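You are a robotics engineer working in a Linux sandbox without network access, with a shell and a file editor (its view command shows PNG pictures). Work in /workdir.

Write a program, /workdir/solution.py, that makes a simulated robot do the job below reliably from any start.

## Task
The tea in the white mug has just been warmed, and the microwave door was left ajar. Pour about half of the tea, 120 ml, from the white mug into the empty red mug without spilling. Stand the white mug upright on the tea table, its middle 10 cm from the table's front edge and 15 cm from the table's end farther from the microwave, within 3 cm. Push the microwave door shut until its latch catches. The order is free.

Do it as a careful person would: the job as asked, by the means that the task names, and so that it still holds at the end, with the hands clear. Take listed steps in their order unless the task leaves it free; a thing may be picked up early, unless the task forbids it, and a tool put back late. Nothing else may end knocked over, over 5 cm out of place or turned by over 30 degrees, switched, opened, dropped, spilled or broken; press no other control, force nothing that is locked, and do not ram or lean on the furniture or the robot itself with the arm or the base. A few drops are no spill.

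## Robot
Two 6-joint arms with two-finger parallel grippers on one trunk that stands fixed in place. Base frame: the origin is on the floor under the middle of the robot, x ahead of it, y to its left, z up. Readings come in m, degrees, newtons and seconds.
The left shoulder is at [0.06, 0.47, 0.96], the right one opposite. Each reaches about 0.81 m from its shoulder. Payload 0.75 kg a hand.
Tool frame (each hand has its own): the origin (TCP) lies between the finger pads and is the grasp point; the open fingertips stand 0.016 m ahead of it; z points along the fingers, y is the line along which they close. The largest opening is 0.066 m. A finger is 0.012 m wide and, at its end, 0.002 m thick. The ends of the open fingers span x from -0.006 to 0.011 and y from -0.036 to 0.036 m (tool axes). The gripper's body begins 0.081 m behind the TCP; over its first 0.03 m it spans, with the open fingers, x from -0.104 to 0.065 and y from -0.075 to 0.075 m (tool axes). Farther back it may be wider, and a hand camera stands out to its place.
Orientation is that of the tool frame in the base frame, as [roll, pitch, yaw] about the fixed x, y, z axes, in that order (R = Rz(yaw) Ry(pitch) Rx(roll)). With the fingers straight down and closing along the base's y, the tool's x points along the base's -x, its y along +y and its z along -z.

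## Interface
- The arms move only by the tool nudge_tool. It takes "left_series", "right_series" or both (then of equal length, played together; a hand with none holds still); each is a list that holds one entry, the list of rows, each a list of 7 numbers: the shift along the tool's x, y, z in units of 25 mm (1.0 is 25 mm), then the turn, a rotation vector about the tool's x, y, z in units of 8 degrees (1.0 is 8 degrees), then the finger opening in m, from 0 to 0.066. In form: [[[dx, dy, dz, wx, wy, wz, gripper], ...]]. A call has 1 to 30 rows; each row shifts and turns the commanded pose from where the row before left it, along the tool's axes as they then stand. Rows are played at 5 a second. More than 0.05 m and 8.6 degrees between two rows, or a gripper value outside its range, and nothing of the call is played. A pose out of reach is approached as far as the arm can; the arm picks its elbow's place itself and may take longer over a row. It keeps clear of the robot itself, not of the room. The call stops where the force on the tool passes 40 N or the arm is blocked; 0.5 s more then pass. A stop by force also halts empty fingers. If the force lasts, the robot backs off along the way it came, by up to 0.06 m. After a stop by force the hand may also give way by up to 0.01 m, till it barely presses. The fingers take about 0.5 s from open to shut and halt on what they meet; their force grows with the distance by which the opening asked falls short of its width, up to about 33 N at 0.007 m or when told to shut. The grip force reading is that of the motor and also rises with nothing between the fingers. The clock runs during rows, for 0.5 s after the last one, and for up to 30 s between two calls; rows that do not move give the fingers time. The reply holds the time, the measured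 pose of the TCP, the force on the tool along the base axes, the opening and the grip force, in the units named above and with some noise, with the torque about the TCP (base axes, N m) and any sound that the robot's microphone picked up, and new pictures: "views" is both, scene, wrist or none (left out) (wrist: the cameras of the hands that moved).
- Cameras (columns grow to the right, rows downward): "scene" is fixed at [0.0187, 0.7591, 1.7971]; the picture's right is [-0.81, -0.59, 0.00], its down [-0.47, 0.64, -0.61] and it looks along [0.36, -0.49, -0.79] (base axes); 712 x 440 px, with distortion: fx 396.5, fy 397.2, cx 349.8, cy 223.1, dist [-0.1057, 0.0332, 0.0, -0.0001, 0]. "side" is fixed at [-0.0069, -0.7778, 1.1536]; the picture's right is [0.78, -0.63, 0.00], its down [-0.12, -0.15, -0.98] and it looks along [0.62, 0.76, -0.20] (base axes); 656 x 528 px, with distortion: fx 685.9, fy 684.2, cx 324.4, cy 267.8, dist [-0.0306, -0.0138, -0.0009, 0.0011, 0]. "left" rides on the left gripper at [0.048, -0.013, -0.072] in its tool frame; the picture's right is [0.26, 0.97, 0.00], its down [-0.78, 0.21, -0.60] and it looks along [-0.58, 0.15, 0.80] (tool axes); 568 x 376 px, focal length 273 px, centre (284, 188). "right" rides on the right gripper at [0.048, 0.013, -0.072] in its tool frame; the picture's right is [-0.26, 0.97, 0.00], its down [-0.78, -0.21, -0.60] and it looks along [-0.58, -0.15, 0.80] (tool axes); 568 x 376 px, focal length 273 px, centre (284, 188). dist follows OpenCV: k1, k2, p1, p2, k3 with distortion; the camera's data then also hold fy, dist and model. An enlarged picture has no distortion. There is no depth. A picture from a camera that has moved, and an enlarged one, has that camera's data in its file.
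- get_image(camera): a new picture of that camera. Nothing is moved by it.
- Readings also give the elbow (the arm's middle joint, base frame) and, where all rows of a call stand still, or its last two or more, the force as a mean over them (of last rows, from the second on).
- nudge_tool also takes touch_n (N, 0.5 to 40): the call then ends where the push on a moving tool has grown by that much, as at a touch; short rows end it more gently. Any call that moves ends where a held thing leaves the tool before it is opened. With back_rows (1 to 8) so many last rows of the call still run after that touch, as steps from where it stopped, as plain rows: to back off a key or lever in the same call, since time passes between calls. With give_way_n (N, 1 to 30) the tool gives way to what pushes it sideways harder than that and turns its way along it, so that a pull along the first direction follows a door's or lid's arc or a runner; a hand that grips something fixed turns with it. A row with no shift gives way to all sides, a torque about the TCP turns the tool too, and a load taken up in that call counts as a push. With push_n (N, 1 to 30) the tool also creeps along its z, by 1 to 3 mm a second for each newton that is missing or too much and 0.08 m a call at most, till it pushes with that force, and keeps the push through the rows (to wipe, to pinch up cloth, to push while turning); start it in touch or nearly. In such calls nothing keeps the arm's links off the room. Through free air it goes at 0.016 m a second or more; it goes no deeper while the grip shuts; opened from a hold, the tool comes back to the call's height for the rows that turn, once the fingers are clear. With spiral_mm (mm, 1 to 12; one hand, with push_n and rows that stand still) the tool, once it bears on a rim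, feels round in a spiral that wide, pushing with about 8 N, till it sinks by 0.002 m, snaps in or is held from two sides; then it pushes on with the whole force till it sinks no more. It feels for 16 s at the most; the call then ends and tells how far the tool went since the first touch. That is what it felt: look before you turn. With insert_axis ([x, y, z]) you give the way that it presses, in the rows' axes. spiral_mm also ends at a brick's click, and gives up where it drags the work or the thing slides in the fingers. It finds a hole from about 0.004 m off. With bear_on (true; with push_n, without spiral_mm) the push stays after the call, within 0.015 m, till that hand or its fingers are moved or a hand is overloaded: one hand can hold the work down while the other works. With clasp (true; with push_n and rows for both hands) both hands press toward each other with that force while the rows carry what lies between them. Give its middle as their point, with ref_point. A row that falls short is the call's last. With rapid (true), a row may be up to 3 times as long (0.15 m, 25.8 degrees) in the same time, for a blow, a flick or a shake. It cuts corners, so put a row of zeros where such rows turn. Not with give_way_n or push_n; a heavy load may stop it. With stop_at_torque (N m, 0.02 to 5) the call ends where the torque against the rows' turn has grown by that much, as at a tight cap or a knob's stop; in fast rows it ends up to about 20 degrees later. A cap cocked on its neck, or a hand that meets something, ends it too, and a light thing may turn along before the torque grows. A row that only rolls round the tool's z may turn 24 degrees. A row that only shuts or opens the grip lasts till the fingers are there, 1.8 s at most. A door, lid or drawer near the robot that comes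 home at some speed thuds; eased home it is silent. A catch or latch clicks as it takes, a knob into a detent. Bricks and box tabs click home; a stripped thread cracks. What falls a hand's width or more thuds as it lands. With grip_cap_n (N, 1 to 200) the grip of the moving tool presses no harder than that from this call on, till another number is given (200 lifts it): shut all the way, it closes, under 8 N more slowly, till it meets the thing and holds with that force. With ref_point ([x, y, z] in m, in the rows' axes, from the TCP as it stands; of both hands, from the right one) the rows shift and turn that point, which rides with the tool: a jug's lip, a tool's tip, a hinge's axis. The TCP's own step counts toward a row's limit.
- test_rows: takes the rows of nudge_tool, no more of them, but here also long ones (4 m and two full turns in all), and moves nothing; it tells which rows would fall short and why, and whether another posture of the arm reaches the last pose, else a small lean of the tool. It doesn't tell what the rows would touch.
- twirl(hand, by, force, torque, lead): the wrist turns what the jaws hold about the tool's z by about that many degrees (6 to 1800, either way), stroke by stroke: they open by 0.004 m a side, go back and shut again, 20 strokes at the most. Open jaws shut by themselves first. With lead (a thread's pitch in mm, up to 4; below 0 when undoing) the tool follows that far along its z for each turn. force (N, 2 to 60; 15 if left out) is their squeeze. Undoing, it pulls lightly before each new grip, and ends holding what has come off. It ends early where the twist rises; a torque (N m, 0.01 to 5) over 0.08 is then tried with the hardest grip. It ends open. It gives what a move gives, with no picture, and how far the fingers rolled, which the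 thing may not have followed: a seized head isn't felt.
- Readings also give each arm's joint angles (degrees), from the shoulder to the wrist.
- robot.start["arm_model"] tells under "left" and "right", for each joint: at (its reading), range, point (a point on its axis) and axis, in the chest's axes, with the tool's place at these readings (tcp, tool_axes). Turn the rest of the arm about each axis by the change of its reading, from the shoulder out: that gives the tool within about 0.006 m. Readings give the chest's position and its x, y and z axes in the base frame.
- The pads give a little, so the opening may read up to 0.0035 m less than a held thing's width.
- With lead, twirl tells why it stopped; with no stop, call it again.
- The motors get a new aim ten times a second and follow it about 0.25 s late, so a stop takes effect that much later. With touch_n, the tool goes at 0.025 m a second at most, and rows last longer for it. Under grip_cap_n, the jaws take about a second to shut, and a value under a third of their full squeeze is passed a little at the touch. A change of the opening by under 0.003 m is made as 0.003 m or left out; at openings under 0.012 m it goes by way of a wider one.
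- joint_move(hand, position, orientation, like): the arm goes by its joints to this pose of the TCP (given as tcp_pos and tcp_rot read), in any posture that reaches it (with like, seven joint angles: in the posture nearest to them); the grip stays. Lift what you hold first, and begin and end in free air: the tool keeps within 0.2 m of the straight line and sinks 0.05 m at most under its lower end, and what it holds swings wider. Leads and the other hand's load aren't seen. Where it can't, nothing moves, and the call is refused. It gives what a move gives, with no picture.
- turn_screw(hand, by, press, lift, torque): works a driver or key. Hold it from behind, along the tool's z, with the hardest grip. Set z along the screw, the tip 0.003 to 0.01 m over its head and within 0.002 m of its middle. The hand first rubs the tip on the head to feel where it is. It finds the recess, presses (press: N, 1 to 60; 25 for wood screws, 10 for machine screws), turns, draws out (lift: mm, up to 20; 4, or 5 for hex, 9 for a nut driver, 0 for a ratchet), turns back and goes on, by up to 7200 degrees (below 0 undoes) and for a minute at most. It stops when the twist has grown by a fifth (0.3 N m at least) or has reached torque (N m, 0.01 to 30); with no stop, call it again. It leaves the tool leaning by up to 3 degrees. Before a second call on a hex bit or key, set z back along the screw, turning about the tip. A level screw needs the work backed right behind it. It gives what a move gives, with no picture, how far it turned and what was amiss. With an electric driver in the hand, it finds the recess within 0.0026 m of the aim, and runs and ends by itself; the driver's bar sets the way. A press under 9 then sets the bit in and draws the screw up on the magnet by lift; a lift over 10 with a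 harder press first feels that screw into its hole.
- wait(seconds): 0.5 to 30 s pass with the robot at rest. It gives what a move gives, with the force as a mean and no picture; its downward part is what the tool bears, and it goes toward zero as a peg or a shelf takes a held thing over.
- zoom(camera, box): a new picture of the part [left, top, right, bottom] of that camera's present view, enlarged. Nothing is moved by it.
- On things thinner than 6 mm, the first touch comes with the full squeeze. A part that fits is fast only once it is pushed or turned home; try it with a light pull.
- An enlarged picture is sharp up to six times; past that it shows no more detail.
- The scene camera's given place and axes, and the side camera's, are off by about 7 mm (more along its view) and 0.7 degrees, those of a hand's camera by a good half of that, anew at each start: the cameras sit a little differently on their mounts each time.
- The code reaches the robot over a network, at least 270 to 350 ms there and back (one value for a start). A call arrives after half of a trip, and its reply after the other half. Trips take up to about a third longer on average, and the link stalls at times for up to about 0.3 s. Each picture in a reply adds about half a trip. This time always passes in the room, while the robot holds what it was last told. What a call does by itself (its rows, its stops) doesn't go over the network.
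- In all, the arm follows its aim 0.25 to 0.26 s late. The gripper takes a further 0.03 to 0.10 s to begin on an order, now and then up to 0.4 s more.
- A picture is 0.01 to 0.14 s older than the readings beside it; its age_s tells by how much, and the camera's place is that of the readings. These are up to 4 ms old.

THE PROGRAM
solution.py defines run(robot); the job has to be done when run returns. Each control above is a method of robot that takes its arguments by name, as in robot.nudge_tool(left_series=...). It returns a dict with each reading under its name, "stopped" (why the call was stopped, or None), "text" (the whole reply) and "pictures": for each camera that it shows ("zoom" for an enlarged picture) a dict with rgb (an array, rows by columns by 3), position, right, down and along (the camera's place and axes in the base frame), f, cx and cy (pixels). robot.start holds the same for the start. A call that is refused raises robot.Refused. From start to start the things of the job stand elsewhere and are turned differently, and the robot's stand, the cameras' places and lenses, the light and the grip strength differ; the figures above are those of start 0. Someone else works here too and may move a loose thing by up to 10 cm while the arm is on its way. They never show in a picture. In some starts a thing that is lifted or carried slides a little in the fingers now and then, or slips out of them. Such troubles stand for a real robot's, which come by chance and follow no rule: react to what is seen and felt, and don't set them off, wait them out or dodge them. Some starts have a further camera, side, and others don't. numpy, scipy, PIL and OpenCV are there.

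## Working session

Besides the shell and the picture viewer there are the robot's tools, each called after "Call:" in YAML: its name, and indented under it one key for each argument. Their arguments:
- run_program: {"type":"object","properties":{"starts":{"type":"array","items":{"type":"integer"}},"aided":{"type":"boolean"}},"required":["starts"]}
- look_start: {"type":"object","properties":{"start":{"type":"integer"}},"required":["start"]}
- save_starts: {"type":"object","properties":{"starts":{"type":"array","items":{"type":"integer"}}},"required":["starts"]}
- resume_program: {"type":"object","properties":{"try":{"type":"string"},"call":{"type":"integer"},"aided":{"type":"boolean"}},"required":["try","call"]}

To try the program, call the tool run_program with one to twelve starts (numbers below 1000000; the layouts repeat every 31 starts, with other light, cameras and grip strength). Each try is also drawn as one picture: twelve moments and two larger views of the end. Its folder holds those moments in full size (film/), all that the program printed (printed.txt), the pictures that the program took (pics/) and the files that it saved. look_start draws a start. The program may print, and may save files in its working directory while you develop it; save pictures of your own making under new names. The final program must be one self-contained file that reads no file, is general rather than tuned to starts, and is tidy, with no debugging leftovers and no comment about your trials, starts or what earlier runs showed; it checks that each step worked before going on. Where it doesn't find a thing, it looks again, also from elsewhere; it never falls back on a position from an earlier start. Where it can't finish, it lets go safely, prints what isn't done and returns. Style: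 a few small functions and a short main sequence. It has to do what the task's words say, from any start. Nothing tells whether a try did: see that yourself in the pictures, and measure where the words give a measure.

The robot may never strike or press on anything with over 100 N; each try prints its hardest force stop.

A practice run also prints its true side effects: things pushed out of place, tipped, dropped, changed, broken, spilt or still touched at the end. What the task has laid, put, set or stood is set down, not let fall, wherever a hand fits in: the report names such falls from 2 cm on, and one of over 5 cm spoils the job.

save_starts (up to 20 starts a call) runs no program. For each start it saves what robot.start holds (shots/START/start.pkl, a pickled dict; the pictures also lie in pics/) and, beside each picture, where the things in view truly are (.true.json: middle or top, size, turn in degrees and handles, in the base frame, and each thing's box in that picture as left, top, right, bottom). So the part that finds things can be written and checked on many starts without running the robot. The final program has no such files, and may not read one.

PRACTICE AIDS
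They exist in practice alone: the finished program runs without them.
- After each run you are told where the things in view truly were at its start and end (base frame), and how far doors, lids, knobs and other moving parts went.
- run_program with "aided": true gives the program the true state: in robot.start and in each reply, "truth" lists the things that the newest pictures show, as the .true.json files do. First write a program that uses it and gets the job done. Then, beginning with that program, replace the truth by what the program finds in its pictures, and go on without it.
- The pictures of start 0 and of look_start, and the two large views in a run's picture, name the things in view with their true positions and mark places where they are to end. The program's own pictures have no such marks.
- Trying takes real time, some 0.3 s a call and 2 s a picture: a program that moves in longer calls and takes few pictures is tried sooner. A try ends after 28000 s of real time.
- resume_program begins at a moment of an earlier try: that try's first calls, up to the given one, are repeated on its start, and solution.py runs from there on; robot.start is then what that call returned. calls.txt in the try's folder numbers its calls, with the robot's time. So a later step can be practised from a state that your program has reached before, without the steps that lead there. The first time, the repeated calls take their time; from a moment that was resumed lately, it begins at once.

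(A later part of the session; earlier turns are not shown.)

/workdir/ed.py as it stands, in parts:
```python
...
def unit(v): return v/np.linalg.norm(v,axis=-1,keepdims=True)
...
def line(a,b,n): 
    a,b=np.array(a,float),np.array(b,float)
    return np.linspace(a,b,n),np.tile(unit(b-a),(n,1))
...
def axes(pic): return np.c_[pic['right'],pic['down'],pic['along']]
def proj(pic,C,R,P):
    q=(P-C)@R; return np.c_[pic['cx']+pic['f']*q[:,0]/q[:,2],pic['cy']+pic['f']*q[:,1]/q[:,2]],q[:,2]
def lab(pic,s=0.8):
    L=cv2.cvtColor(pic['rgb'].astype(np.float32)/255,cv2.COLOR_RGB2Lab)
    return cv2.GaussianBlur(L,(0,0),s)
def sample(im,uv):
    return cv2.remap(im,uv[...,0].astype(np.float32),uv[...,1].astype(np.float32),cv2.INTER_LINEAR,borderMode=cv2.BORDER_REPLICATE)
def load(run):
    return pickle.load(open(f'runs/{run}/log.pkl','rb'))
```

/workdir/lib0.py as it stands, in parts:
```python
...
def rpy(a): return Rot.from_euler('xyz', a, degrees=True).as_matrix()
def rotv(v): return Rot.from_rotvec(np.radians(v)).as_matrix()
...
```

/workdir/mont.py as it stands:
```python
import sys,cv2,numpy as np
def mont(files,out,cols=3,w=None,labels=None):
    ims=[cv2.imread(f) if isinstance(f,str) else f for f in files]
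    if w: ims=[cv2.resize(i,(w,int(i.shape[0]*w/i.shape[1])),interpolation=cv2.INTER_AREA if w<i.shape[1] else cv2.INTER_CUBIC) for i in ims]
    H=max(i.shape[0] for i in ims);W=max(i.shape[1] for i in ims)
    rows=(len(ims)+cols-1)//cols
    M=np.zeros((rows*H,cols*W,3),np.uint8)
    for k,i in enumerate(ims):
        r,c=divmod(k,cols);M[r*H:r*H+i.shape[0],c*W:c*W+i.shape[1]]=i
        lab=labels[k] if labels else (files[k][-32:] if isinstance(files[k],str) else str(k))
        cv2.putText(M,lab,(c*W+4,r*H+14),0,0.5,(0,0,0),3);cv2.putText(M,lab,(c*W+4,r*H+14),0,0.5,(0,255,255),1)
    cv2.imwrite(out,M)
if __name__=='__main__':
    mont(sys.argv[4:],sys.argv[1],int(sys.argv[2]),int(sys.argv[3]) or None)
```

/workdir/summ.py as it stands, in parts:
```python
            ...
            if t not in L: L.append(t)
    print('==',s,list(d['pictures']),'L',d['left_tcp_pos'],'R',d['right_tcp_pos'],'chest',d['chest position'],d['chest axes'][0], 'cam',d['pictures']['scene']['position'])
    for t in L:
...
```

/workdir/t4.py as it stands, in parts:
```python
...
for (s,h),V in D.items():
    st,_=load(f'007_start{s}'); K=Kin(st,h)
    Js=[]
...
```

View /workdir/v/a.png

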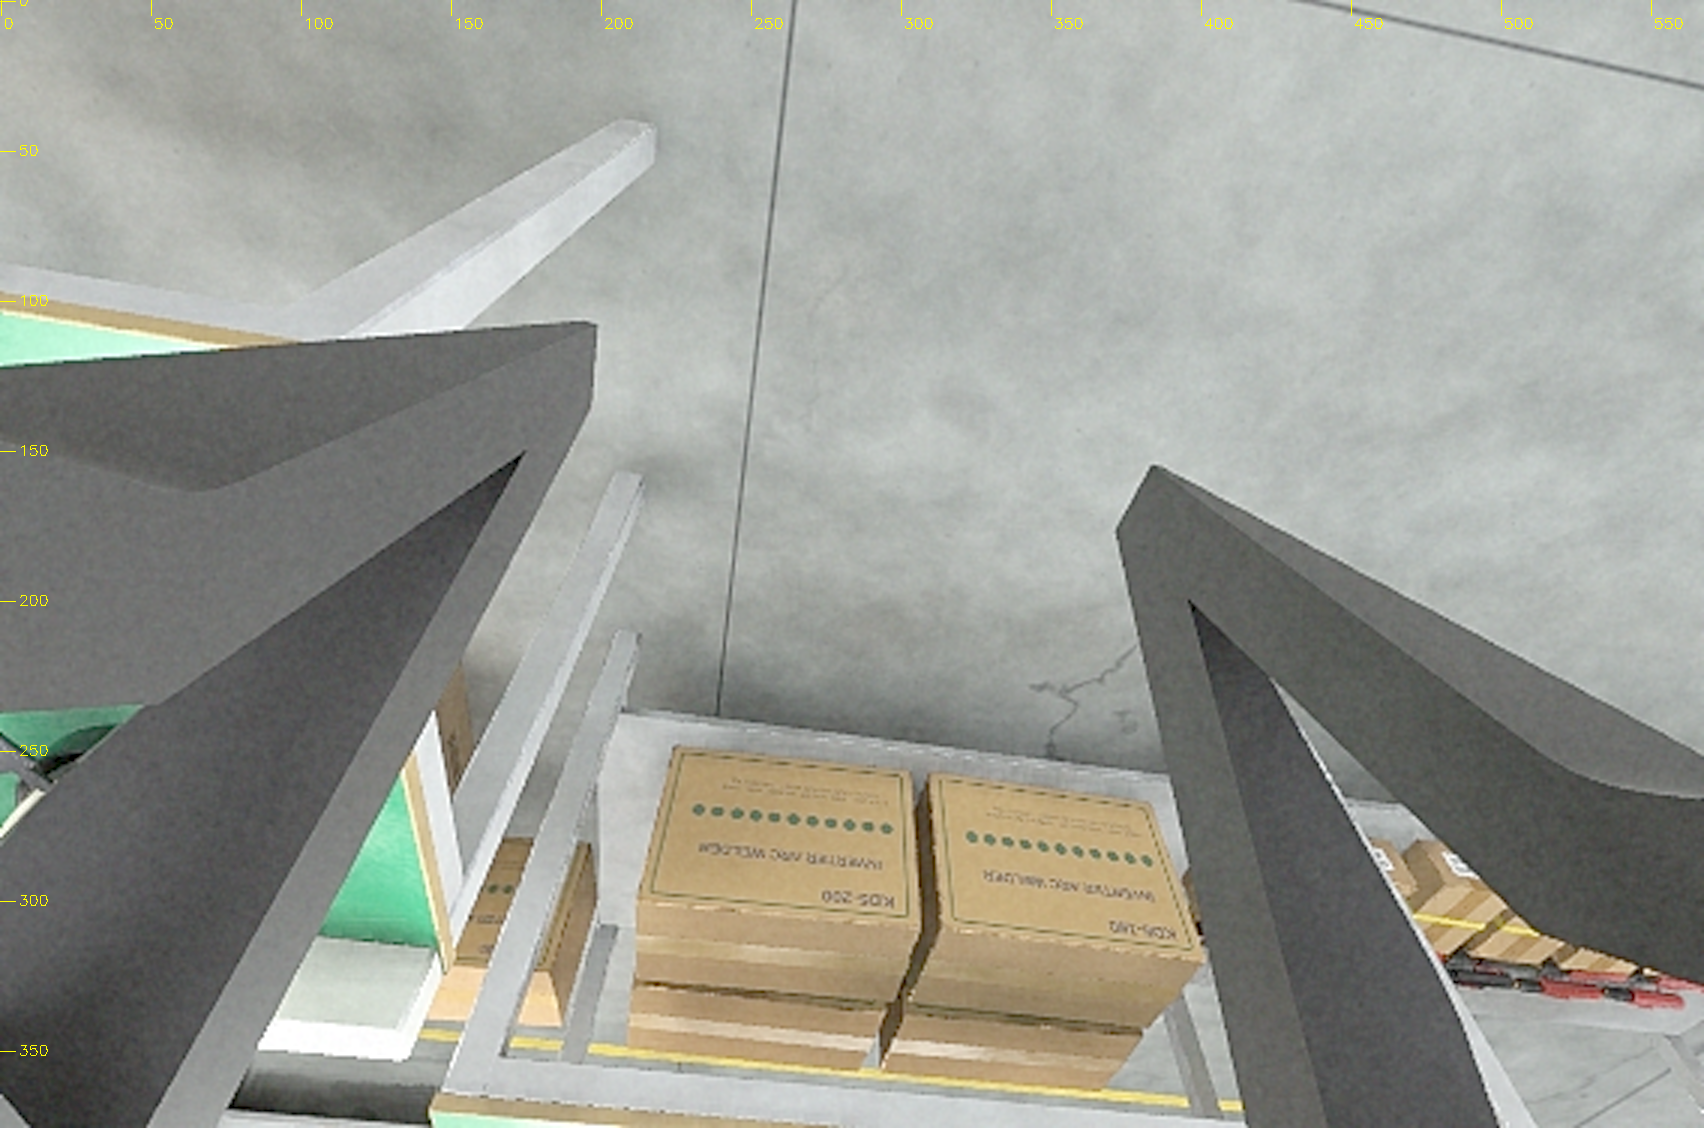

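```bash
mkdir -p /workdir/src; cd /workdir; cat > t6.py <<'EOF'
# finger edge geometry, fitted over many starts
from ed import *
from scipy.optimize import least_squares
from mont import mont
def segs(g,hand):
    x0,x1,zt,sl,a1,b1,a2,b2,yo=g; out=[]; m=1 if hand=='left' else -1
    for s,(a,b) in ((-1,(a1,b1)),(1,(a2,b2))):
        y=s*m*0.033; A=np.array([x0,y,zt]); B=np.array([x1,y,zt]); Bo=B+[0,s*m*(yo if s>0 else 0.002),0]
        L=[np.linspace(A+[sl*0.05,0,-0.05],A+[sl*.001,0,-.001],13),np.linspace(A+[.001,0,0],B-[.001,0,0],9),np.linspace(Bo+np.array([a,s*m*b,-1])*0.002,Bo+np.array([a,s*m*b,-1])*0.03,13)]
        for l in L:
            S=np.stack([l[:-1],l[1:]],1); out.append(S if s*m<0 else S[:,::-1])
    return np.concatenate(out)
def uvs(S,C,R,x):
    q=(S-C-x[:3]/1000)@(rotv(x[3:])@R); uv=q[...,:2]/q[...,2:]*273.3+[284,188]
    t=unit(uv[:,1]-uv[:,0]); return uv.mean(1),t[:,::-1]*[-1,1]
g=np.array([-0.004,0.008,0.016,-0.25,0.3,0.35,0.3,0.35,0.002])
D=[]
for s in range(0,40):
    st=pickle.load(open(f'shots/{s}/start.pkl','rb'))
    for h in('left','right'):
        p=st['pictures'][h]; R=rpy(st[h+'_tcp_rot'])
        D.append(dict(h=h,C=R.T@(p['position']-st[h+'_tcp_pos']),R=R.T@axes(p),L=lab(p)[...,0].copy(),x=np.zeros(6),rgb=p['rgb']))
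sig=np.array([4,4,4,.5,.5,.5])
def find(d,w):
    uv,n=uvs(segs(g,d['h']),d['C'],d['R'],d['x']); s=np.arange(-w,w+.01,.25); G=uv[:,None]+s[None,:,None]*n[:,None]
    r=sample(d['L'],G+n[:,None])-sample(d['L'],G-n[:,None]); k=r.argmax(1)
    d['p']=uv+s[k][:,None]*n; d['w']=(r.max(1)>4)*(k>0)*(k<len(s)-1)*1.
def res(d,g,x):
    uv,n=uvs(segs(g,d['h']),d['C'],d['R'],x); return ((uv-d['p'])*n).sum(1)*d['w']
d=D[0]; uv,n=uvs(segs(g,'left'),d['C'],d['R'],d['x']); print(uv[[0,11,12,19,20,31,32,43,44,51,52,63]].round(),n[[0,12,20,32,44,52]].round(1))
for w in (30,20,10,6,4,3):
    for d in D: find(d,w)
    # joint Gauss-Newton with Schur elimination
    for it in range(4):
        Hg=np.diag(1/np.array([.01,.01,.01,1,1,1,1,1,.002])**2); bg=np.zeros(9); K=[]
        for d in D:
            r=res(d,g,d['x']); W=1/(1+(r/(w/4))**2)
            Jg=np.array([(res(d,g+e*1e-5,d['x'])-r)/1e-5 for e in np.eye(9)]).T; Jx=np.array([(res(d,g,d['x']+e*1e-3)-r)/1e-3 for e in np.eye(6)]).T
            Hx=np.linalg.inv(Jx.T@(Jx*W[:,None])+np.diag(1/sig**2)); bx=Jx.T@(W*r)+d['x']/sig**2; B=Jx.T@(Jg*W[:,None])
            Hg+=Jg.T@(Jg*W[:,None])-B.T@Hx@B; bg+=Jg.T@(W*r)-B.T@Hx@bx; K.append((Hx,bx,B))
        dg=-np.linalg.solve(Hg,bg); g=g+dg
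        for d,(Hx,bx,B) in zip(D,K): d['x']=d['x']-Hx@(bx+B@dg)
    print(w,g,np.median([np.abs(res(d,g,d['x'])).mean() for d in D]))
for h in ('left','right'):
    X=np.array([d['x'] for d in D if d['h']==h]); print(X.mean(0),X.std(0))
print([D[i]['x'].round(1) for i in (0,1,4,5,10,11,18,19,36,37)])
ims=[]
for d in D[:4]:
    im=cv2.resize(d['rgb'][:,:,::-1],None,fx=1.5,fy=1.5)
    for u in uvs(segs(g,d['h']),d['C'],d['R'],d['x'])[0]: cv2.circle(im,tuple(np.round(u*1.5+.25).astype(int)),1,(255,0,255),-1)
    ims.append(im)
mont(ims,'v/a.png',2)
EOF
OMP_NUM_THREADS=1 python t6.py
```

```text
[[137. 280.]
 [190. 152.]
 [193. 142.]
 [194. 119.]
 [182. 113.]
 [109. 114.]
 [382. 316.]
 [362. 190.]
 [363. 180.]
 [373. 162.]
 [386. 162.]
 [457. 195.]] [[ 0.9  0.4]
 [ 1.   0.1]
 [-0.  -1. ]
 [-1.   0.2]
 [-0.9 -0.5]
 [ 0.4 -0.9]]
30 [-0.0004  0.0086  0.0169 -0.2049 -0.5796  2.5498  0.3212 -0.06    0.0049] 2.223874853104302
20 [-0.0012  0.0067  0.0177 -0.1795  0.0268  1.0605  0.2879  0.1064  0.0095] 1.510079026527133
10 [-0.0013  0.008   0.0176 -0.1782  0.247   0.2808  0.2742  0.1748  0.0044] 0.3937897170876089
6 [-0.0013  0.008   0.0174 -0.1778  0.2462  0.2794  0.2648  0.21    0.0045] 0.2835973356590051
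4 [-0.0012  0.008   0.0173 -0.1797  0.2392  0.2992  0.2609  0.2245  0.0045] 0.27273612750114534
3 [-0.0011  0.0081  0.0171 -0.1832  0.228   0.3317  0.2574  0.2361  0.0045] 0.27303338419296347
[ 0.5063  1.2791 -1.4037  0.7204  0.0183 -0.2148] [3.2581 2.0703 3.8084 0.2463 0.249  0.226 ]
[-0.5066 -2.1005  1.404  -0.8113 -0.0221  0.2724] [3.028  1.9986 4.1575 0.2521 0.2498 0.2503]
[array([-2.7,  0.5,  1.8,  1.3,  0.1, -0.3]), array([-4.1, -4.2, 11.4, -0.8, -0.2,  0.3]), array([-1.1,  3.8,  6.7,  0.9,  0.1, -0.3]), array([-2.2, -0.9,  4.5, -1.1, -0.2,  0.1]), array([-0.6,  0.5, -4.7,  0.8, -0.2,  0. ]), array([ 1.2, -2.3,  1.1, -0.5,  0.2,  0.3]), array([ 0.7, -1. , -3.5,  0.7,  0.1,  0.1]), array([-2.7, -4. ,  0.8, -1. , -0.2, -0.2]), array([ 0.1,  7. ,  5.6,  0.1,  0.2, -0.2]), array([-0. , -1.8,  0.6, -0.9, -0.2,  0.6])]
```

View /workdir/v/a.png

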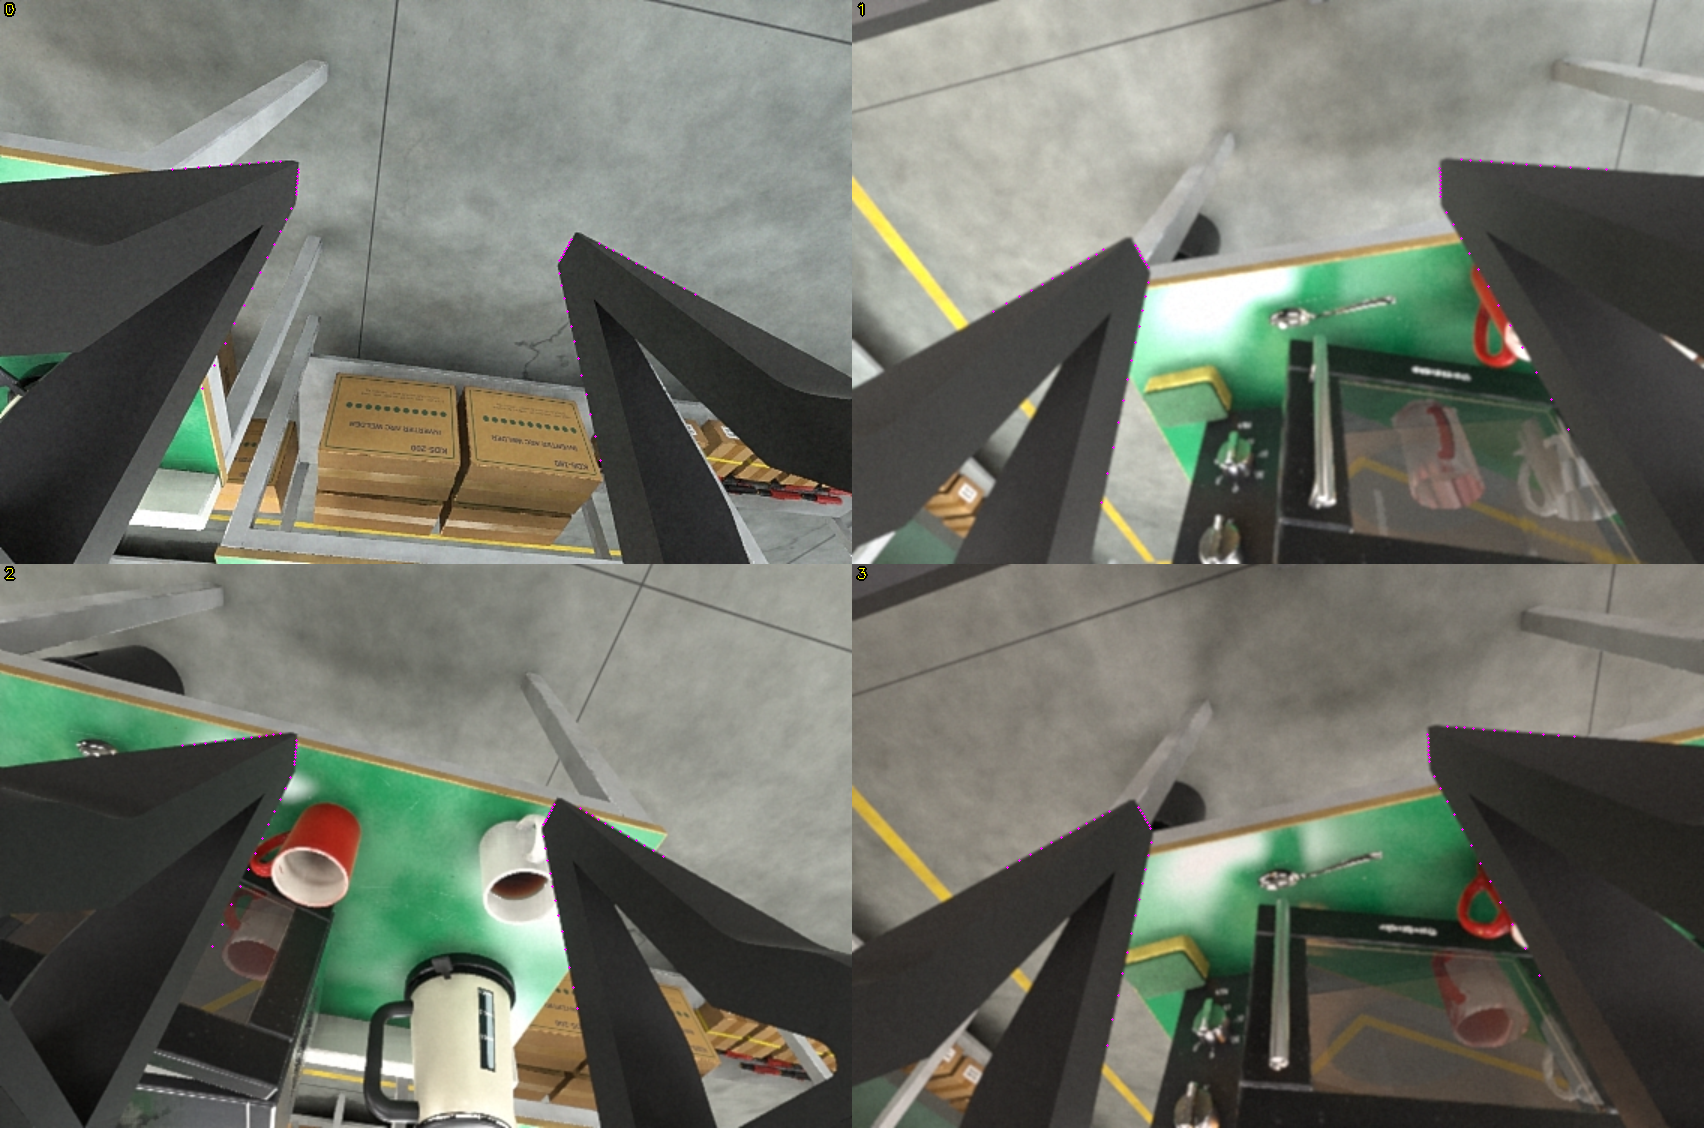

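```bash
cd /workdir; python - <<'EOF'
s=open('t6.py').read()
s=s.replace("x0,x1,zt,sl,a1,b1,a2,b2,yo=g;","x0,x1,zt,sl,a1,b1,a2,b2,yo,sy=g;").replace("A+[sl*0.05,0,-0.05]","A+[sl*0.05,s*m*sy*0.05,-0.05]").replace("0.3,0.35,0.3,0.35,0.002])","0.3,0.35,0.3,0.35,0.002,0])").replace("1,1,1,1,1,.002]","1,1,1,1,1,.002,1]").replace("np.zeros(9)","np.zeros(10)").replace("np.eye(9)","np.eye(10)")
s=s.replace("g=np.array([-0.004,0.008,0.016,-0.25,0.3,0.35,0.3,0.35,0.002,0])","g=np.array([-0.001,0.008,0.017,-0.18,0.23,0.33,0.26,0.24,0.004,0])")
s=s.replace("sig=np.array([4,4,4,.5,.5,.5])","sig=np.array([3,3,4,.3,.3,.3])")
open('t6.py','w').write(s)
EOF
OMP_NUM_THREADS=1 python t6.py | tail -6
cat > t7.py <<'EOF'
from ed import *
from mont import mont
D={**pickle.load(open('v/f1.pk','rb')),**pickle.load(open('v/f2.pk','rb'))}
# project a metric grid on the door plane to read off its dimensions
ims=[]
for s,tagw in ((5,'r2'),(9,'r3')):
    st,log=load(f'007_start{s}'); x=[v[1] for v in D[(s,'right')] if v[0]==tagw][0]
    r=[r for n,tag,kw,r,c in log if tag==tagw and r.get('pictures')][0]; pic=r['pictures']['right']; tcp=np.array(r['right_tcp_pos']); Rt=rpy(r['right_tcp_rot'])
    Q=Rt@rotv(x[:3])@Rt.T; C=tcp+Q@(pic['position']-tcp)+Rt@x[3:]/1000; R=Q@axes(pic)
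    dr=[t for t in st['truth'] if 'door' in t['name']][0]; H=np.array(dr['pivot']); 
    for ang,off in ((20,-0.024),(0,0.0)):
        Qd=rotv([0,0,-ang]); Y,Z=np.meshgrid(np.arange(0.0,-0.48,-0.0006),np.arange(1.06,0.76,-0.0006))
        P=np.stack([np.full_like(Y,off),Y,0*Y],-1)@Qd.T+np.stack([0*Y+H[0],0*Y+H[1],Z],-1)
        uv=proj(pic,C,R,P.reshape(-1,3))[0].reshape(*Y.shape,2); im=sample(pic['rgb'][:,:,::-1].copy(),uv); im=(255*(im/255.)**0.7).astype(np.uint8)
        for y in np.arange(0,0.48,0.05): u=int(y/0.0006); cv2.line(im,(u,0),(u,500),(0,200,255),1); cv2.putText(im,f'{y:.2f}',(u+2,490),0,.4,(0,255,255))
        for z in np.arange(0.8,1.06,0.05): v=int((1.06-z)/0.0006); cv2.line(im,(0,v),(800,v),(0,200,255),1); cv2.putText(im,f'{z:.2f}',(2,v-2),0,.4,(0,255,255))
        ims.append(im)
mont(ims,'v/a.png',2)
EOF
python t7.py
```

```text
6 [-0.0011  0.0085  0.0167 -0.3508  0.2009  0.4306  0.2072  0.4123  0.0017  0.0907] 0.24334672589238196
4 [-0.0011  0.0085  0.0167 -0.3528  0.1978  0.4395  0.2052  0.4211  0.0017  0.0922] 0.18916426883708676
3 [-0.0011  0.0085  0.0167 -0.3538  0.1978  0.4387  0.206   0.4178  0.0017  0.093 ] 0.1779062836607227
[ 0.5872  0.1222 -1.5391 -0.0419  0.0085  0.0444] [3.5194 2.2176 3.8338 0.1398 0.0884 0.1881]
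[-0.5872 -1.0172  1.5392 -0.0152 -0.0086  0.0322] [3.2884 2.4145 4.1525 0.1472 0.1126 0.1686]
[array([-2.7, -1.5,  1.8,  0.1,  0. , -0.2]), array([-4.3, -3.1, 11.3, -0. , -0. ,  0.1]), array([-1. ,  2.3,  6.7, -0.2,  0. , -0.1]), array([-2.2,  1. ,  4.5,  0. , -0.2,  0. ]), array([-0.9, -0.7, -5. ,  0. ,  0. ,  0.2]), array([ 1.6, -1.5,  1. ,  0.1, -0. , -0.1]), array([ 0.7, -2.3, -3.6, -0.1,  0.1,  0.3]), array([-2.8, -2.6,  0.4, -0.1, -0.1, -0.3]), array([ 0.4,  6.7,  5.5, -0.3,  0.1,  0.3]), array([ 0. , -1. ,  0.2, -0.2, -0.1,  0.2])]
```

View /workdir/v/a.png

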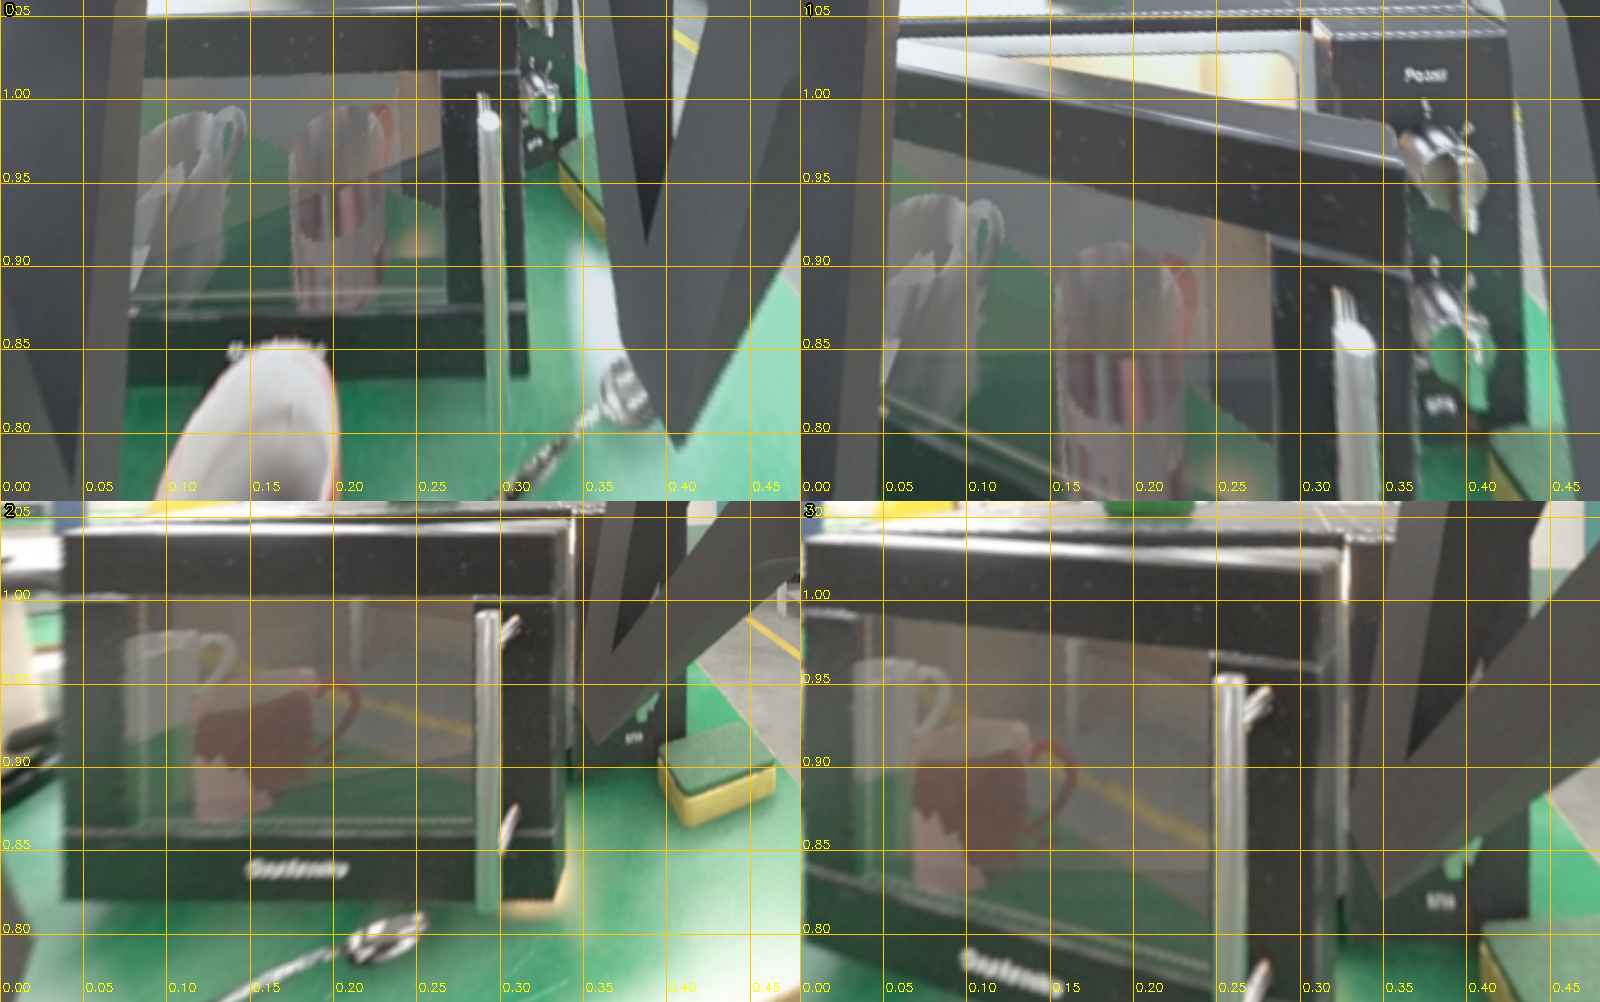

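```bash
cd /workdir; cat > src/a_geom.py <<'EOF'
"""Shuts the microwave, pours 120 ml of tea into the red mug and stands the white mug on its spot.

The hands lie some degrees off their readings. So each wrist picture is matched against outlines of
the things in it, and one running estimate holds both the things' places and the arms' errors.
Lengths are in metres, angles in degrees, and poses are 4 x 4 matrices.
"""
import cv2
import numpy as np
from scipy.spatial.transform import Rotation

WANTED_ML = 120
SPOT = np.array([0.10, -0.15, 0.0])  # from the table's front corner at the end far from the microwave

TABLE_TOP = 0.78
MUG_RADIUS, MUG_HEIGHT, MUG_BORE, MUG_FLOOR = 0.039, 0.095, 0.035, 0.007
HANDLE = np.array([(39, 0, 72), (44, 0, 78), (52, 0, 80), (62, 0, 76), (69.5, 0, 67), (72.5, 0, 56),
                   (71, 0, 44), (65, 0, 32), (56, 0, 22), (47, 0, 17.5), (39, 0, 16)]) / 1000
DOOR_WIDTH, OVEN_WIDTH, DOOR_FOOT, DOOR_TOP = 0.32, 0.43, 0.013, 0.26
FINGER = np.array([(-18.8, 37.7, -33.3), (-1.1, 33, 16.7), (8.5, 33, 16.7), (8.5, 34.9, 16.7),
                   (14.5, 47.8, -13.3)]) / 1000
OPEN = 0.066
X, Y, Z = np.eye(3)


class Trouble(Exception):
    """A step could not be done."""


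# ---------------------------------------------------------------- geometry

def unit(v):
    return v / np.linalg.norm(v, axis=-1, keepdims=True)


def shift(offset):
    pose = np.eye(4)
    pose[:3, 3] = offset
    return pose


def turn(vector):
    pose = np.eye(4)
    pose[:3, :3] = cv2.Rodrigues(np.radians(np.asarray(vector, float)))[0]
    return pose


def invert(pose):
    return np.linalg.inv(pose)


def apply(pose, points):
    return np.asarray(points) @ pose[:3, :3].T + pose[:3, 3]


def rotation_of(pose):
    return Rotation.from_matrix(pose[:3, :3]).as_rotvec(degrees=True)


def heading_of(vector):
    return np.degrees(np.arctan2(vector[1], vector[0]))


def aim(position, heading, pitch, roll=0):
    """A tool pose that points along `heading`, `pitch` below level; at roll 0 the camera is underneath."""
    return shift(position) @ turn(Z * heading) @ turn(Y * (90 + pitch)) @ turn(Z * roll)


def between(start, end, share):
    swing = turn(rotation_of(invert(start) @ end) * share)
    return shift((end - start)[:3, 3] * share) @ start @ swing


class Arm:
    """Kinematics of one arm, by its six moving joints."""
    MOVING = [0, 1, 3, 4, 5, 6]

    def __init__(self, start, side):
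        model = start["arm_model"][side]
        chest = shift(start["chest position"])
        chest[:3, :3] = Rotation.from_matrix(np.transpose(start["chest axes"])).as_matrix()
        self.home, self.limits, axes, points = (
            np.array(model[key], float)[self.MOVING] for key in ("at", "range", "axis", "point"))
        self.axes, self.points = unit(axes) @ chest[:3, :3].T, apply(chest, points)
        self.tip = chest @ shift(model["tcp"])
        self.tip[:3, :3] = chest[:3, :3] @ Rotation.from_matrix(np.transpose(model["tool_axes"])).as_matrix()

    def links(self, joints):
        pose = np.eye(4)
        for axis, point, angle in zip(self.axes, self.points, joints - self.home):
            pose = pose @ shift(point) @ turn(axis * angle) @ shift(-point)
            yield pose

    def tool(self, joints):
        return list(self.links(joints))[-1] @ self.tip

    def jacobian(self, joints):
        """The tool's shift and turn for each degree of each joint."""
        links = list(self.links(joints))
        tip = (links[-1] @ self.tip)[:3, 3]
        axes = np.array([link[:3, :3] @ axis for link, axis in zip(links, self.axes)])
        levers = np.array([tip - apply(link, point) for link, point in zip(links, self.points)])
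        return np.hstack([np.radians(np.cross(axes, levers)), axes]).T

    def solve(self, goal, joints):
        """Joint angles near `joints` that put the tool at `goal`, or None."""
        scale = np.array([100, 100, 100, 1, 1, 1])
        for _ in range(40):
            pose = self.tool(joints)
            error = scale * np.r_[(goal - pose)[:3, 3], rotation_of(goal @ invert(pose))]
            if np.abs(error).max() < 0.005:
                inside = (joints > self.limits[:, 0] + 3) & (joints < self.limits[:, 1] - 3)
                return joints if inside.all() else None
            slope = scale[:, None] * self.jacobian(joints)
            step = np.linalg.solve(slope.T @ slope + 1e-4 * np.eye(6), slope.T @ error)
            joints = joints + step * min(1, 15 / np.abs(step).max())
        return None

EOF
cat > src/b_vision.py <<'EOF'

# ---------------------------------------------------------------- outlines
# An outline is an array of short segments, each with its thing on the left as seen from the eye.

def segments(points):
    return np.stack([points[:-1], points[1:]], axis=1)


def stroke(start, end, count):
    return segments(np.linspace(start, end, count + 1))


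def arc(radius, height, start, end, count):
    angle = np.linspace(start, end, count + 1)
    return segments(np.c_[radius * np.cos(angle), radius * np.sin(angle), np.full(count + 1, height)])


def finger_outline(eye):
    one = np.concatenate([stroke(*FINGER[:2], 12), stroke(*FINGER[1:3], 8), stroke(*FINGER[3:], 12)])
    return np.concatenate([one * [1, -1, 1], one[:, ::-1]])


def table_outline(eye):
    return np.concatenate([stroke(0.35 * X, 0 * X, 35), stroke(0 * X, -0.8 * Y, 80)])


def door_outline(eye):
    foot, free = DOOR_FOOT * Z, -DOOR_WIDTH * Y
    return np.concatenate([stroke(foot, foot + free, 50), stroke(foot + free, 0.06 * Z + free, 10)])


def body_outline(eye):
    facing = np.arctan2(eye[1], eye[0])
    half = np.arccos(min(0.9, MUG_RADIUS / np.hypot(*eye[:2])))
    left, right, rim = facing - half, facing + half, MUG_HEIGHT - 0.001
    top = arc(MUG_RADIUS, rim, right, left + (2 * np.pi if eye[2] > rim else 0), 28)
    foot = arc(MUG_RADIUS - 0.001, 0.001, left + 0.2, right - 0.2, 20)
    if eye[2] < 0:
        foot = arc(MUG_RADIUS - 0.001, 0.001, left - 0.2, right + 0.2 - 2 * np.pi, 20)
    down, up = (MUG_RADIUS * np.array([np.cos(a), np.sin(a), 0]) for a in (left, right))
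    return np.concatenate([top, foot, stroke(down + 0.09 * Z, down + 0.008 * Z, 16),
                           stroke(up + 0.008 * Z, up + 0.09 * Z, 16)])


def behind_mug(points, eye):
    """Which points, given in a mug's frame, that mug hides from the eye."""
    rays = points + np.linspace(0.002, 0.3, 75)[:, None, None] * unit(eye - points)
    return ((np.hypot(rays[..., 0], rays[..., 1]) < MUG_RADIUS) & (abs(rays[..., 2] - MUG_HEIGHT / 2) < MUG_HEIGHT / 2)).any(0)


def handle_outline(eye):
    """Both flanks of the handle's bar, where the mug's body is neither before nor behind them."""
    bar = np.array([np.interp(np.linspace(1, 9, 21), range(len(HANDLE)), column) for column in HANDLE.T]).T
    along = unit(np.gradient(bar, axis=0))
    flank, thin = unit(np.cross(along, eye - bar)), 0.0042 * np.cross(along, Y)
    a, b = (flank * thin).sum(1, keepdims=True), 0.0068 * flank[:, 1:2]
    reach = (a * thin + b * 0.0068 * Y) / np.hypot(a, b)
    flanks = np.concatenate([segments(bar + reach), segments(bar - reach)[:, ::-1]])
    middle = flanks.mean(1)
    return flanks[~behind_mug(middle + 0.15 * unit(middle - eye), eye)]


def mug_outline(eye):
    return np.concatenate([body_outline(eye), handle_outline(eye)])


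def red_mug_outline(eye):
    facing = np.arctan2(eye[1], eye[0])
    lining = arc(MUG_BORE + 0.002, MUG_HEIGHT, facing + 1.3, facing - 1.3, 20)
    return np.concatenate([mug_outline(eye), lining])


# ---------------------------------------------------------------- pictures

def whiteness(light, a, b):
    return light - 1.2 * np.hypot(a, b)


def redness(light, a, b):
    return np.maximum(a, 0.4 * a)


def greenness(light, a, b):
    return 0.6 * light - a - 0.3 * b


def darkness(light, a, b):
    return -light - 0.5 * np.hypot(a, b)


def sample(image, pixels):
    """Image values at these pixels; NaN outside the picture."""
    flat = pixels.reshape(len(pixels), -1, 2).astype(np.float32)
    values = cv2.remap(image, flat, None, cv2.INTER_LINEAR, borderMode=cv2.BORDER_CONSTANT, borderValue=np.nan)
    return values.reshape(pixels.shape[:-1])


class View:
    """A wrist camera's picture, with the joint readings of its moment."""

    def __init__(self, picture, side, joints):
        self.side, self.joints = side, joints
        self.focal, self.centre = picture["f"], np.array([picture["cx"], picture["cy"]])
        self.lab = cv2.cvtColor(picture["rgb"].astype(np.float32) / 255, cv2.COLOR_RGB2Lab)
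        self.covered = np.zeros(self.lab.shape[:2], np.uint8)

    def project(self, points):
        """Pixels of points given in the camera's frame."""
        return self.centre + self.focal * points[..., :2] / np.maximum(points[..., 2:], 0.005)

    def cover(self, pixels):
        """Leaves the hull of these pixels out of all matching."""
        hull = cv2.convexHull(np.clip(pixels, -30000, 30000).astype(np.int32))
        cv2.fillConvexPoly(self.covered, hull, 1)
        cv2.polylines(self.covered, [hull], True, 1, 7)

    def shade(self, colour, blur):
        image = cv2.GaussianBlur(colour(*cv2.split(self.lab)), (0, 0), blur)
        return np.where(self.covered, np.nan, image).astype(np.float32)


def contrast(image, pixels, normals, span):
    """By how much the image is stronger inside an outline than outside."""
    return sample(image, pixels - span * normals) - sample(image, pixels + span * normals)


# ---------------------------------------------------------------- the running estimate

LOOKS = {"fingers": (finger_outline, darkness), "table": (table_outline, greenness),
         "door": (door_outline, darkness), "white": (mug_outline, whiteness),
         "held": (mug_outline, whiteness), "red": (red_mug_outline, redness)}
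SLOTS = {name: slice(6 * i, 6 * i + 6) for i, name in enumerate(
    ["left", "right", "left camera", "right camera", "table", "door", "white", "held", "red"])}


def pose_of(numbers):
    return shift(numbers[:3]) @ turn(np.r_[numbers[3:5], 0]) @ turn(Z * numbers[5])


def numbers_of(pose):
    lean = unit(np.cross(Z, pose[:3, 2]) + 1e-12) * np.degrees(np.arccos(min(1, pose[2, 2])))
    return np.r_[pose[:3, 3], lean[:2], heading_of((turn(-lean) @ pose)[:, 0])]


class World:
    """A Gaussian estimate of the joints' offsets, the cameras' mounts and the things' poses."""

    def __init__(self, start):
        self.arms = {side: Arm(start, side) for side in ("left", "right")}
        self.mean, self.spread = np.zeros(6 * len(SLOTS)), np.eye(6 * len(SLOTS)) * 1e-12
        self.mounts, self.grip, self.seen_at = {}, np.eye(4), {}
        self.random = np.random.default_rng(0)
        for side, arm in self.arms.items():
            picture = start["pictures"][side]
            camera = shift(picture["position"])
            camera[:3, :3] = Rotation.from_matrix(np.c_[picture["right"], picture["down"], picture["along"]]).as_matrix()
            self.mounts[side], self.seen_at[side] = invert(arm.tool(arm.home)) @ camera, arm.home
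            self.assume(side + " camera", np.zeros(6), [0.003, 0.003, 0.005, 0.4, 0.4, 0.4])
            errors = np.linalg.inv(arm.jacobian(arm.home)) * [0.004, 0.004, 0.004, 2.5, 2.5, 3.5]
            self.spread[SLOTS[side], SLOTS[side]] = errors @ errors.T + 0.1 * np.eye(6)

    def assume(self, name, mean, deviation):
        slot = SLOTS[name]
        self.spread[slot], self.spread[:, slot] = 0, 0
        self.mean[slot], self.spread[slot, slot] = mean, np.diag(np.square(deviation) + 1e-12)

    def loosen(self, name, deviation):
        self.spread[SLOTS[name], SLOTS[name]] += np.diag(np.square(deviation))

    def tool(self, side, joints, state=None):
        state = self.mean if state is None else state
        return self.arms[side].tool(joints[side] + state[SLOTS[side]])

    def camera(self, side, joints, state=None):
        state = self.mean if state is None else state
        return self.tool(side, joints, state) @ self.mounts[side] @ pose_of(state[SLOTS[side + " camera"]])

    def place(self, name, joints=None, state=None):
        state = self.mean if state is None else state
        pose = pose_of(state[SLOTS[name]])
        return self.tool("left", joints, state) @ self.grip @ pose if name == "held" else pose

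    def relative(self, view, name, state=None):
        """A thing's pose in the frame of the view's camera."""
        state = self.mean if state is None else state
        if name == "fingers":
            return invert(self.mounts[view.side] @ pose_of(state[SLOTS[view.side + " camera"]]))
        return invert(self.camera(view.side, view.joints, state)) @ self.place(name, view.joints, state)

    def view(self, picture, side, joints):
        """Takes in a picture; the joints' offsets have drifted a little on the way to it."""
        for arm, angles in joints.items():
            self.loosen(arm, np.full(6, 0.25 * min(1, np.abs(angles - self.seen_at[arm]).max() / 40) ** 0.5))
            self.seen_at[arm] = angles
        view = View(picture, side, joints)
        for mirror in ([1, 1, 1], [1, -1, 1]):
            pixels = view.project(apply(self.relative(view, "fingers"), FINGER * mirror))
            view.cover(np.r_[pixels, pixels[[1, 3]] + 20 * (pixels[[0, 4]] - pixels[[1, 3]])])
        return view

    def trace(self, view, name, state):
        """A thing's outline in the picture: pixels, outward normals, and the pixels' slope by the state."""
        pose = self.relative(view, name, state)
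        outline = LOOKS[name][0](invert(pose)[:3, 3])
        outline = outline[apply(pose, outline)[..., 2].min(1) > 0.02]
        ends, middle = view.project(apply(pose, outline)), outline.mean(1)
        normals = unit(ends[:, 1] - ends[:, 0] + 1e-9)[:, ::-1] * [-1, 1]
        pixels = view.project(apply(pose, middle))
        slope = np.zeros(pixels.shape + state.shape)
        for slot in {view.side + " camera", view.side, name, "left" if name == "held" else name} & set(SLOTS):
            for i in range(SLOTS[slot].start, SLOTS[slot].stop):
                nudged = self.relative(view, name, state + 1e-5 * (np.arange(len(state)) == i))
                slope[..., i] = (view.project(apply(nudged, middle)) - pixels) / 1e-5
        return pixels, normals, slope

    def roam(self, view, name, state, reach):
        """A random search, coarse to fine, for the state that lays the outline on edges of its colour."""
        prior = np.linalg.inv(self.spread)
        while reach > 1.5:
            pixels, normals, slope = self.trace(view, name, state)
            span = np.clip(reach / 3, 1.5, 5)
            image = view.shade(LOOKS[name][1], span / 2)
            inside = np.isfinite(sample(image, pixels))
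            if inside.sum() < 10:
                break
            across = np.einsum("nd,ndk->nk", normals[inside], slope[inside])
            limit = prior / 2 + across.T @ across / (len(across) * reach ** 2)
            steps = self.random.standard_normal((1200, len(state))) @ np.linalg.inv(np.linalg.cholesky(limit))
            found = contrast(image, pixels + np.tensordot(steps, slope, (1, 2)), normals, span)
            score = np.nan_to_num(np.tanh(np.maximum(found, 0) / 25), nan=0.2).sum(1)
            off = state + steps - self.mean
            best = np.argsort(((off @ prior) * off).sum(1) * 0.25 - score)[:5]
            state, reach = state + steps[best[:1 if reach > 6 else 5]].mean(0), reach / 1.7
        return state

    def settle(self, view, name, state):
        """Draws the outline onto the nearest edges; gives state, spread and the shares in view and on edges."""
        prior, scale = np.linalg.inv(self.spread), (view.focal / 273) ** 0.5
        image = view.shade(LOOKS[name][1], 0.8 * scale)
        for reach in scale * np.array([5, 4, 3, 2.5, 2.5]):
            pixels, normals, slope = self.trace(view, name, state)
            offsets = np.linspace(-reach, reach, 41)
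            found = contrast(image, pixels + offsets[:, None, None] * normals, normals, scale)
            inside, found = np.isfinite(found).all(0), np.nan_to_num(found)
            miss, strength = offsets[found.argmax(0)], np.clip(found.max(0) / 8, 0, 1)
            weight = inside * strength ** 2 * (1 - (miss / reach) ** 2) ** 2
            across = np.einsum("nd,ndk->nk", normals, slope)
            spread = np.linalg.inv(prior + across.T * weight @ across / scale ** 2)
            state = state + spread @ (across.T * weight @ miss / scale ** 2 - prior @ (state - self.mean))
        return state, spread, inside.mean(), weight.sum() / max(1, inside.sum())

    def match(self, view, name, reach=30, least=0.3):
        """Finds a thing within about `reach` pixels of its estimate and learns from it; tells if it did."""
        state, spread, in_view, on_edges = self.settle(view, name, self.roam(view, name, self.mean, reach))
        note("match", name, view, in_view, on_edges, self, state)  # DEV
        if in_view < least or on_edges < 0.55:
            return False
        self.mean, self.spread = state, (spread + spread.T) / 2
        return True

EOF
cat > devlib.py <<'EOF'
import pickle, numpy as np, cv2, time
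np.set_printoptions(precision=4, suppress=True, linewidth=200)
from mont import mont
OV=[]
def overlay(w,view,name,state,label=''):
    im=(cv2.cvtColor(view.lab,cv2.COLOR_Lab2RGB)[:,:,::-1]*255).clip(0,255).astype(np.uint8)
    im=cv2.resize(im,None,fx=2,fy=2); m=cv2.resize(view.covered,None,fx=2,fy=2)>0; im[m]=(im[m]*0.7+[60,0,0]).clip(0,255)
    px,n,_=w.trace(view,name,state)
    for u,d in zip(px,n):
        if np.abs(u).max()<3000:
            cv2.circle(im,tuple(np.round(u*2+.5).astype(int)),1,(255,0,255),-1); cv2.line(im,tuple(np.round(u*2+.5+d*3).astype(int)),tuple(np.round(u*2+.5+d*6).astype(int)),(0,255,255),1)
    cv2.putText(im,label,(10,740),0,1.0,(0,0,0),6); cv2.putText(im,label,(10,740),0,1.0,(255,255,255),2)
    return im
def load(run): return pickle.load(open(f'runs/{run}/log.pkl','rb'))
EOF
cat > t8.py <<'EOF'
from devlib import *
import sys
exec(open('src/a_geom.py').read()+open('src/b_vision.py').read())
def note(k,name,view,a,b,w,state):
    lab=f'{name} {a:.2f} {b:.2f}'; print('  ',lab,state[SLOTS[name]] if name in SLOTS else state[SLOTS[view.side+' camera']]); OV.append(overlay(w,view,name,state,lab))
def J(r): return {h:np.delete(r[h+'_joint angles'],2) for h in('left','right')}
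s=int(sys.argv[1]); st,log=load(f'007_start{s}'); w=World(st); t0=time.time()
tr=st['truth']; ms=[t for t in tr if t['name']=='mug']; print([(t.get('pivot') or t.get('centre') or t.get('top'),t.get('yaw')) for t in tr[:4]])
w.assume('table',[0.47,0.45,0.78,0,0,0],[.04,.06,0,0,0,2])
w.assume('door',[0.66,0.08,0.78,0,0,-20],[.04,.06,0,0,0,8])
for h in('left','right'):
    v=View(st['pictures'][h],h,J(st)); w.match(v,'fingers',15)
last=st
def ax(t): return np.r_[np.array(t['centre'][:2])-0.019*np.array([np.cos(np.radians(t['yaw'])),np.sin(np.radians(t['yaw']))]),0.78,0,0,t['yaw']]
w.assume('white',ax(ms[0])+[.01,-.01,0,0,0,10],[.02,.02,0,0,0,15]); w.assume('red',ax(ms[1])+[.01,.01,0,0,0,-10],[.02,.02,0,0,0,15])
print(ax(ms[0]),ax(ms[1]))
first=True
for n,tag,kw,r,cmd in log:
    last=r if 'left_tcp_pos' in r else last
    for c,p in r.get('pictures',{}).items():
        if c=='scene' or tag in('r1','s') or kw.get('left_series',[[[0]*7]])[0][-1][6]==0.026: continue
        h='right' if c=='zoom' else c; v=w.view(p,h,J(last)); print(tag,c)
        names={'corner':['table'],'over':['table','white','red'],'pre':['white'],'r2':['table','door'],'r3':['door'],'':['red']}[tag]
        for nm in names: w.match(v,nm,60 if nm in('table','door') else 20,0.15)
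print(w.mean.reshape(-1,6)[:4],time.time()-t0)
mont(OV,'v/a.png',5,400)
EOF
OMP_NUM_THREADS=1 python t8.py 2
```

```text
[([0.52, 0.268, 0.827], -180.0), ([0.558, 0.093, 0.827], 46.0), ([0.56, 0.0, 0.78], 90.0), ([0.644, 0.078, 0.91], None)]
   fingers 1.00 0.95 [ 0.0015 -0.003   0.0063 -0.0542  0.3434 -0.044 ]
   fingers 1.00 0.95 [ 0.0017 -0.0012  0.0046 -0.1803 -0.092   0.1228]
[   0.539    0.268    0.78     0.       0.    -180.   ] [ 0.5448  0.0793  0.78    0.      0.     46.    ]
corner left
   table 0.43 0.97 [ 0.4304  0.4453  0.78   -0.     -0.      0.778 ]
over left
   table 0.37 0.98 [ 0.4433  0.4499  0.78   -0.      0.      1.4977]
   white 0.92 0.73 [   0.5391    0.2742    0.78     -0.        0.     -177.029 ]
   red 1.00 0.60 [ 0.5545  0.0821  0.78    0.     -0.     49.1829]
over left
   table 0.76 0.92 [ 0.451   0.4501  0.78   -0.     -0.      0.3572]
   white 1.00 0.73 [   0.5389    0.2698    0.78     -0.        0.     -179.3526]
   red 1.00 0.53 [ 0.5475  0.0805  0.78    0.     -0.     47.3514]
pre left
   white 0.62 0.64 [   0.5499    0.2694    0.78     -0.        0.     -180.3384]
pre left
   white 0.55 0.58 [   0.5494    0.2693    0.78     -0.        0.     -180.9056]
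pre left
   white 0.53 0.50 [   0.5484    0.269     0.78     -0.        0.     -181.2825]
r2 right
   table 0.47 0.26 [ 0.467   0.4546  0.78   -0.     -0.     -0.9087]
   door 0.65 0.93 [  0.6579   0.0939   0.78    -0.       0.     -17.1017]
r3 right
   door 0.87 0.92 [  0.6521   0.0829   0.78     0.       0.     -20.6983]
 right
   red 1.00 0.73 [ 0.5422  0.071   0.78    0.     -0.     44.2441]
 zoom
   red 0.87 0.70 [ 0.5427  0.071   0.78    0.     -0.     44.4589]
[[ 1.1241 -0.5442  1.4902 -1.5835 -5.3517 -3.732 ]
 [-1.8603  1.9015 -4.155   3.1751  6.2883  5.2258]
 [ 0.0012 -0.0033  0.0064 -0.2638  0.5379 -0.0591]
 [ 0.0016 -0.0016  0.0046 -0.5126 -0.0393  0.1757]] 1.4493522644042969
```

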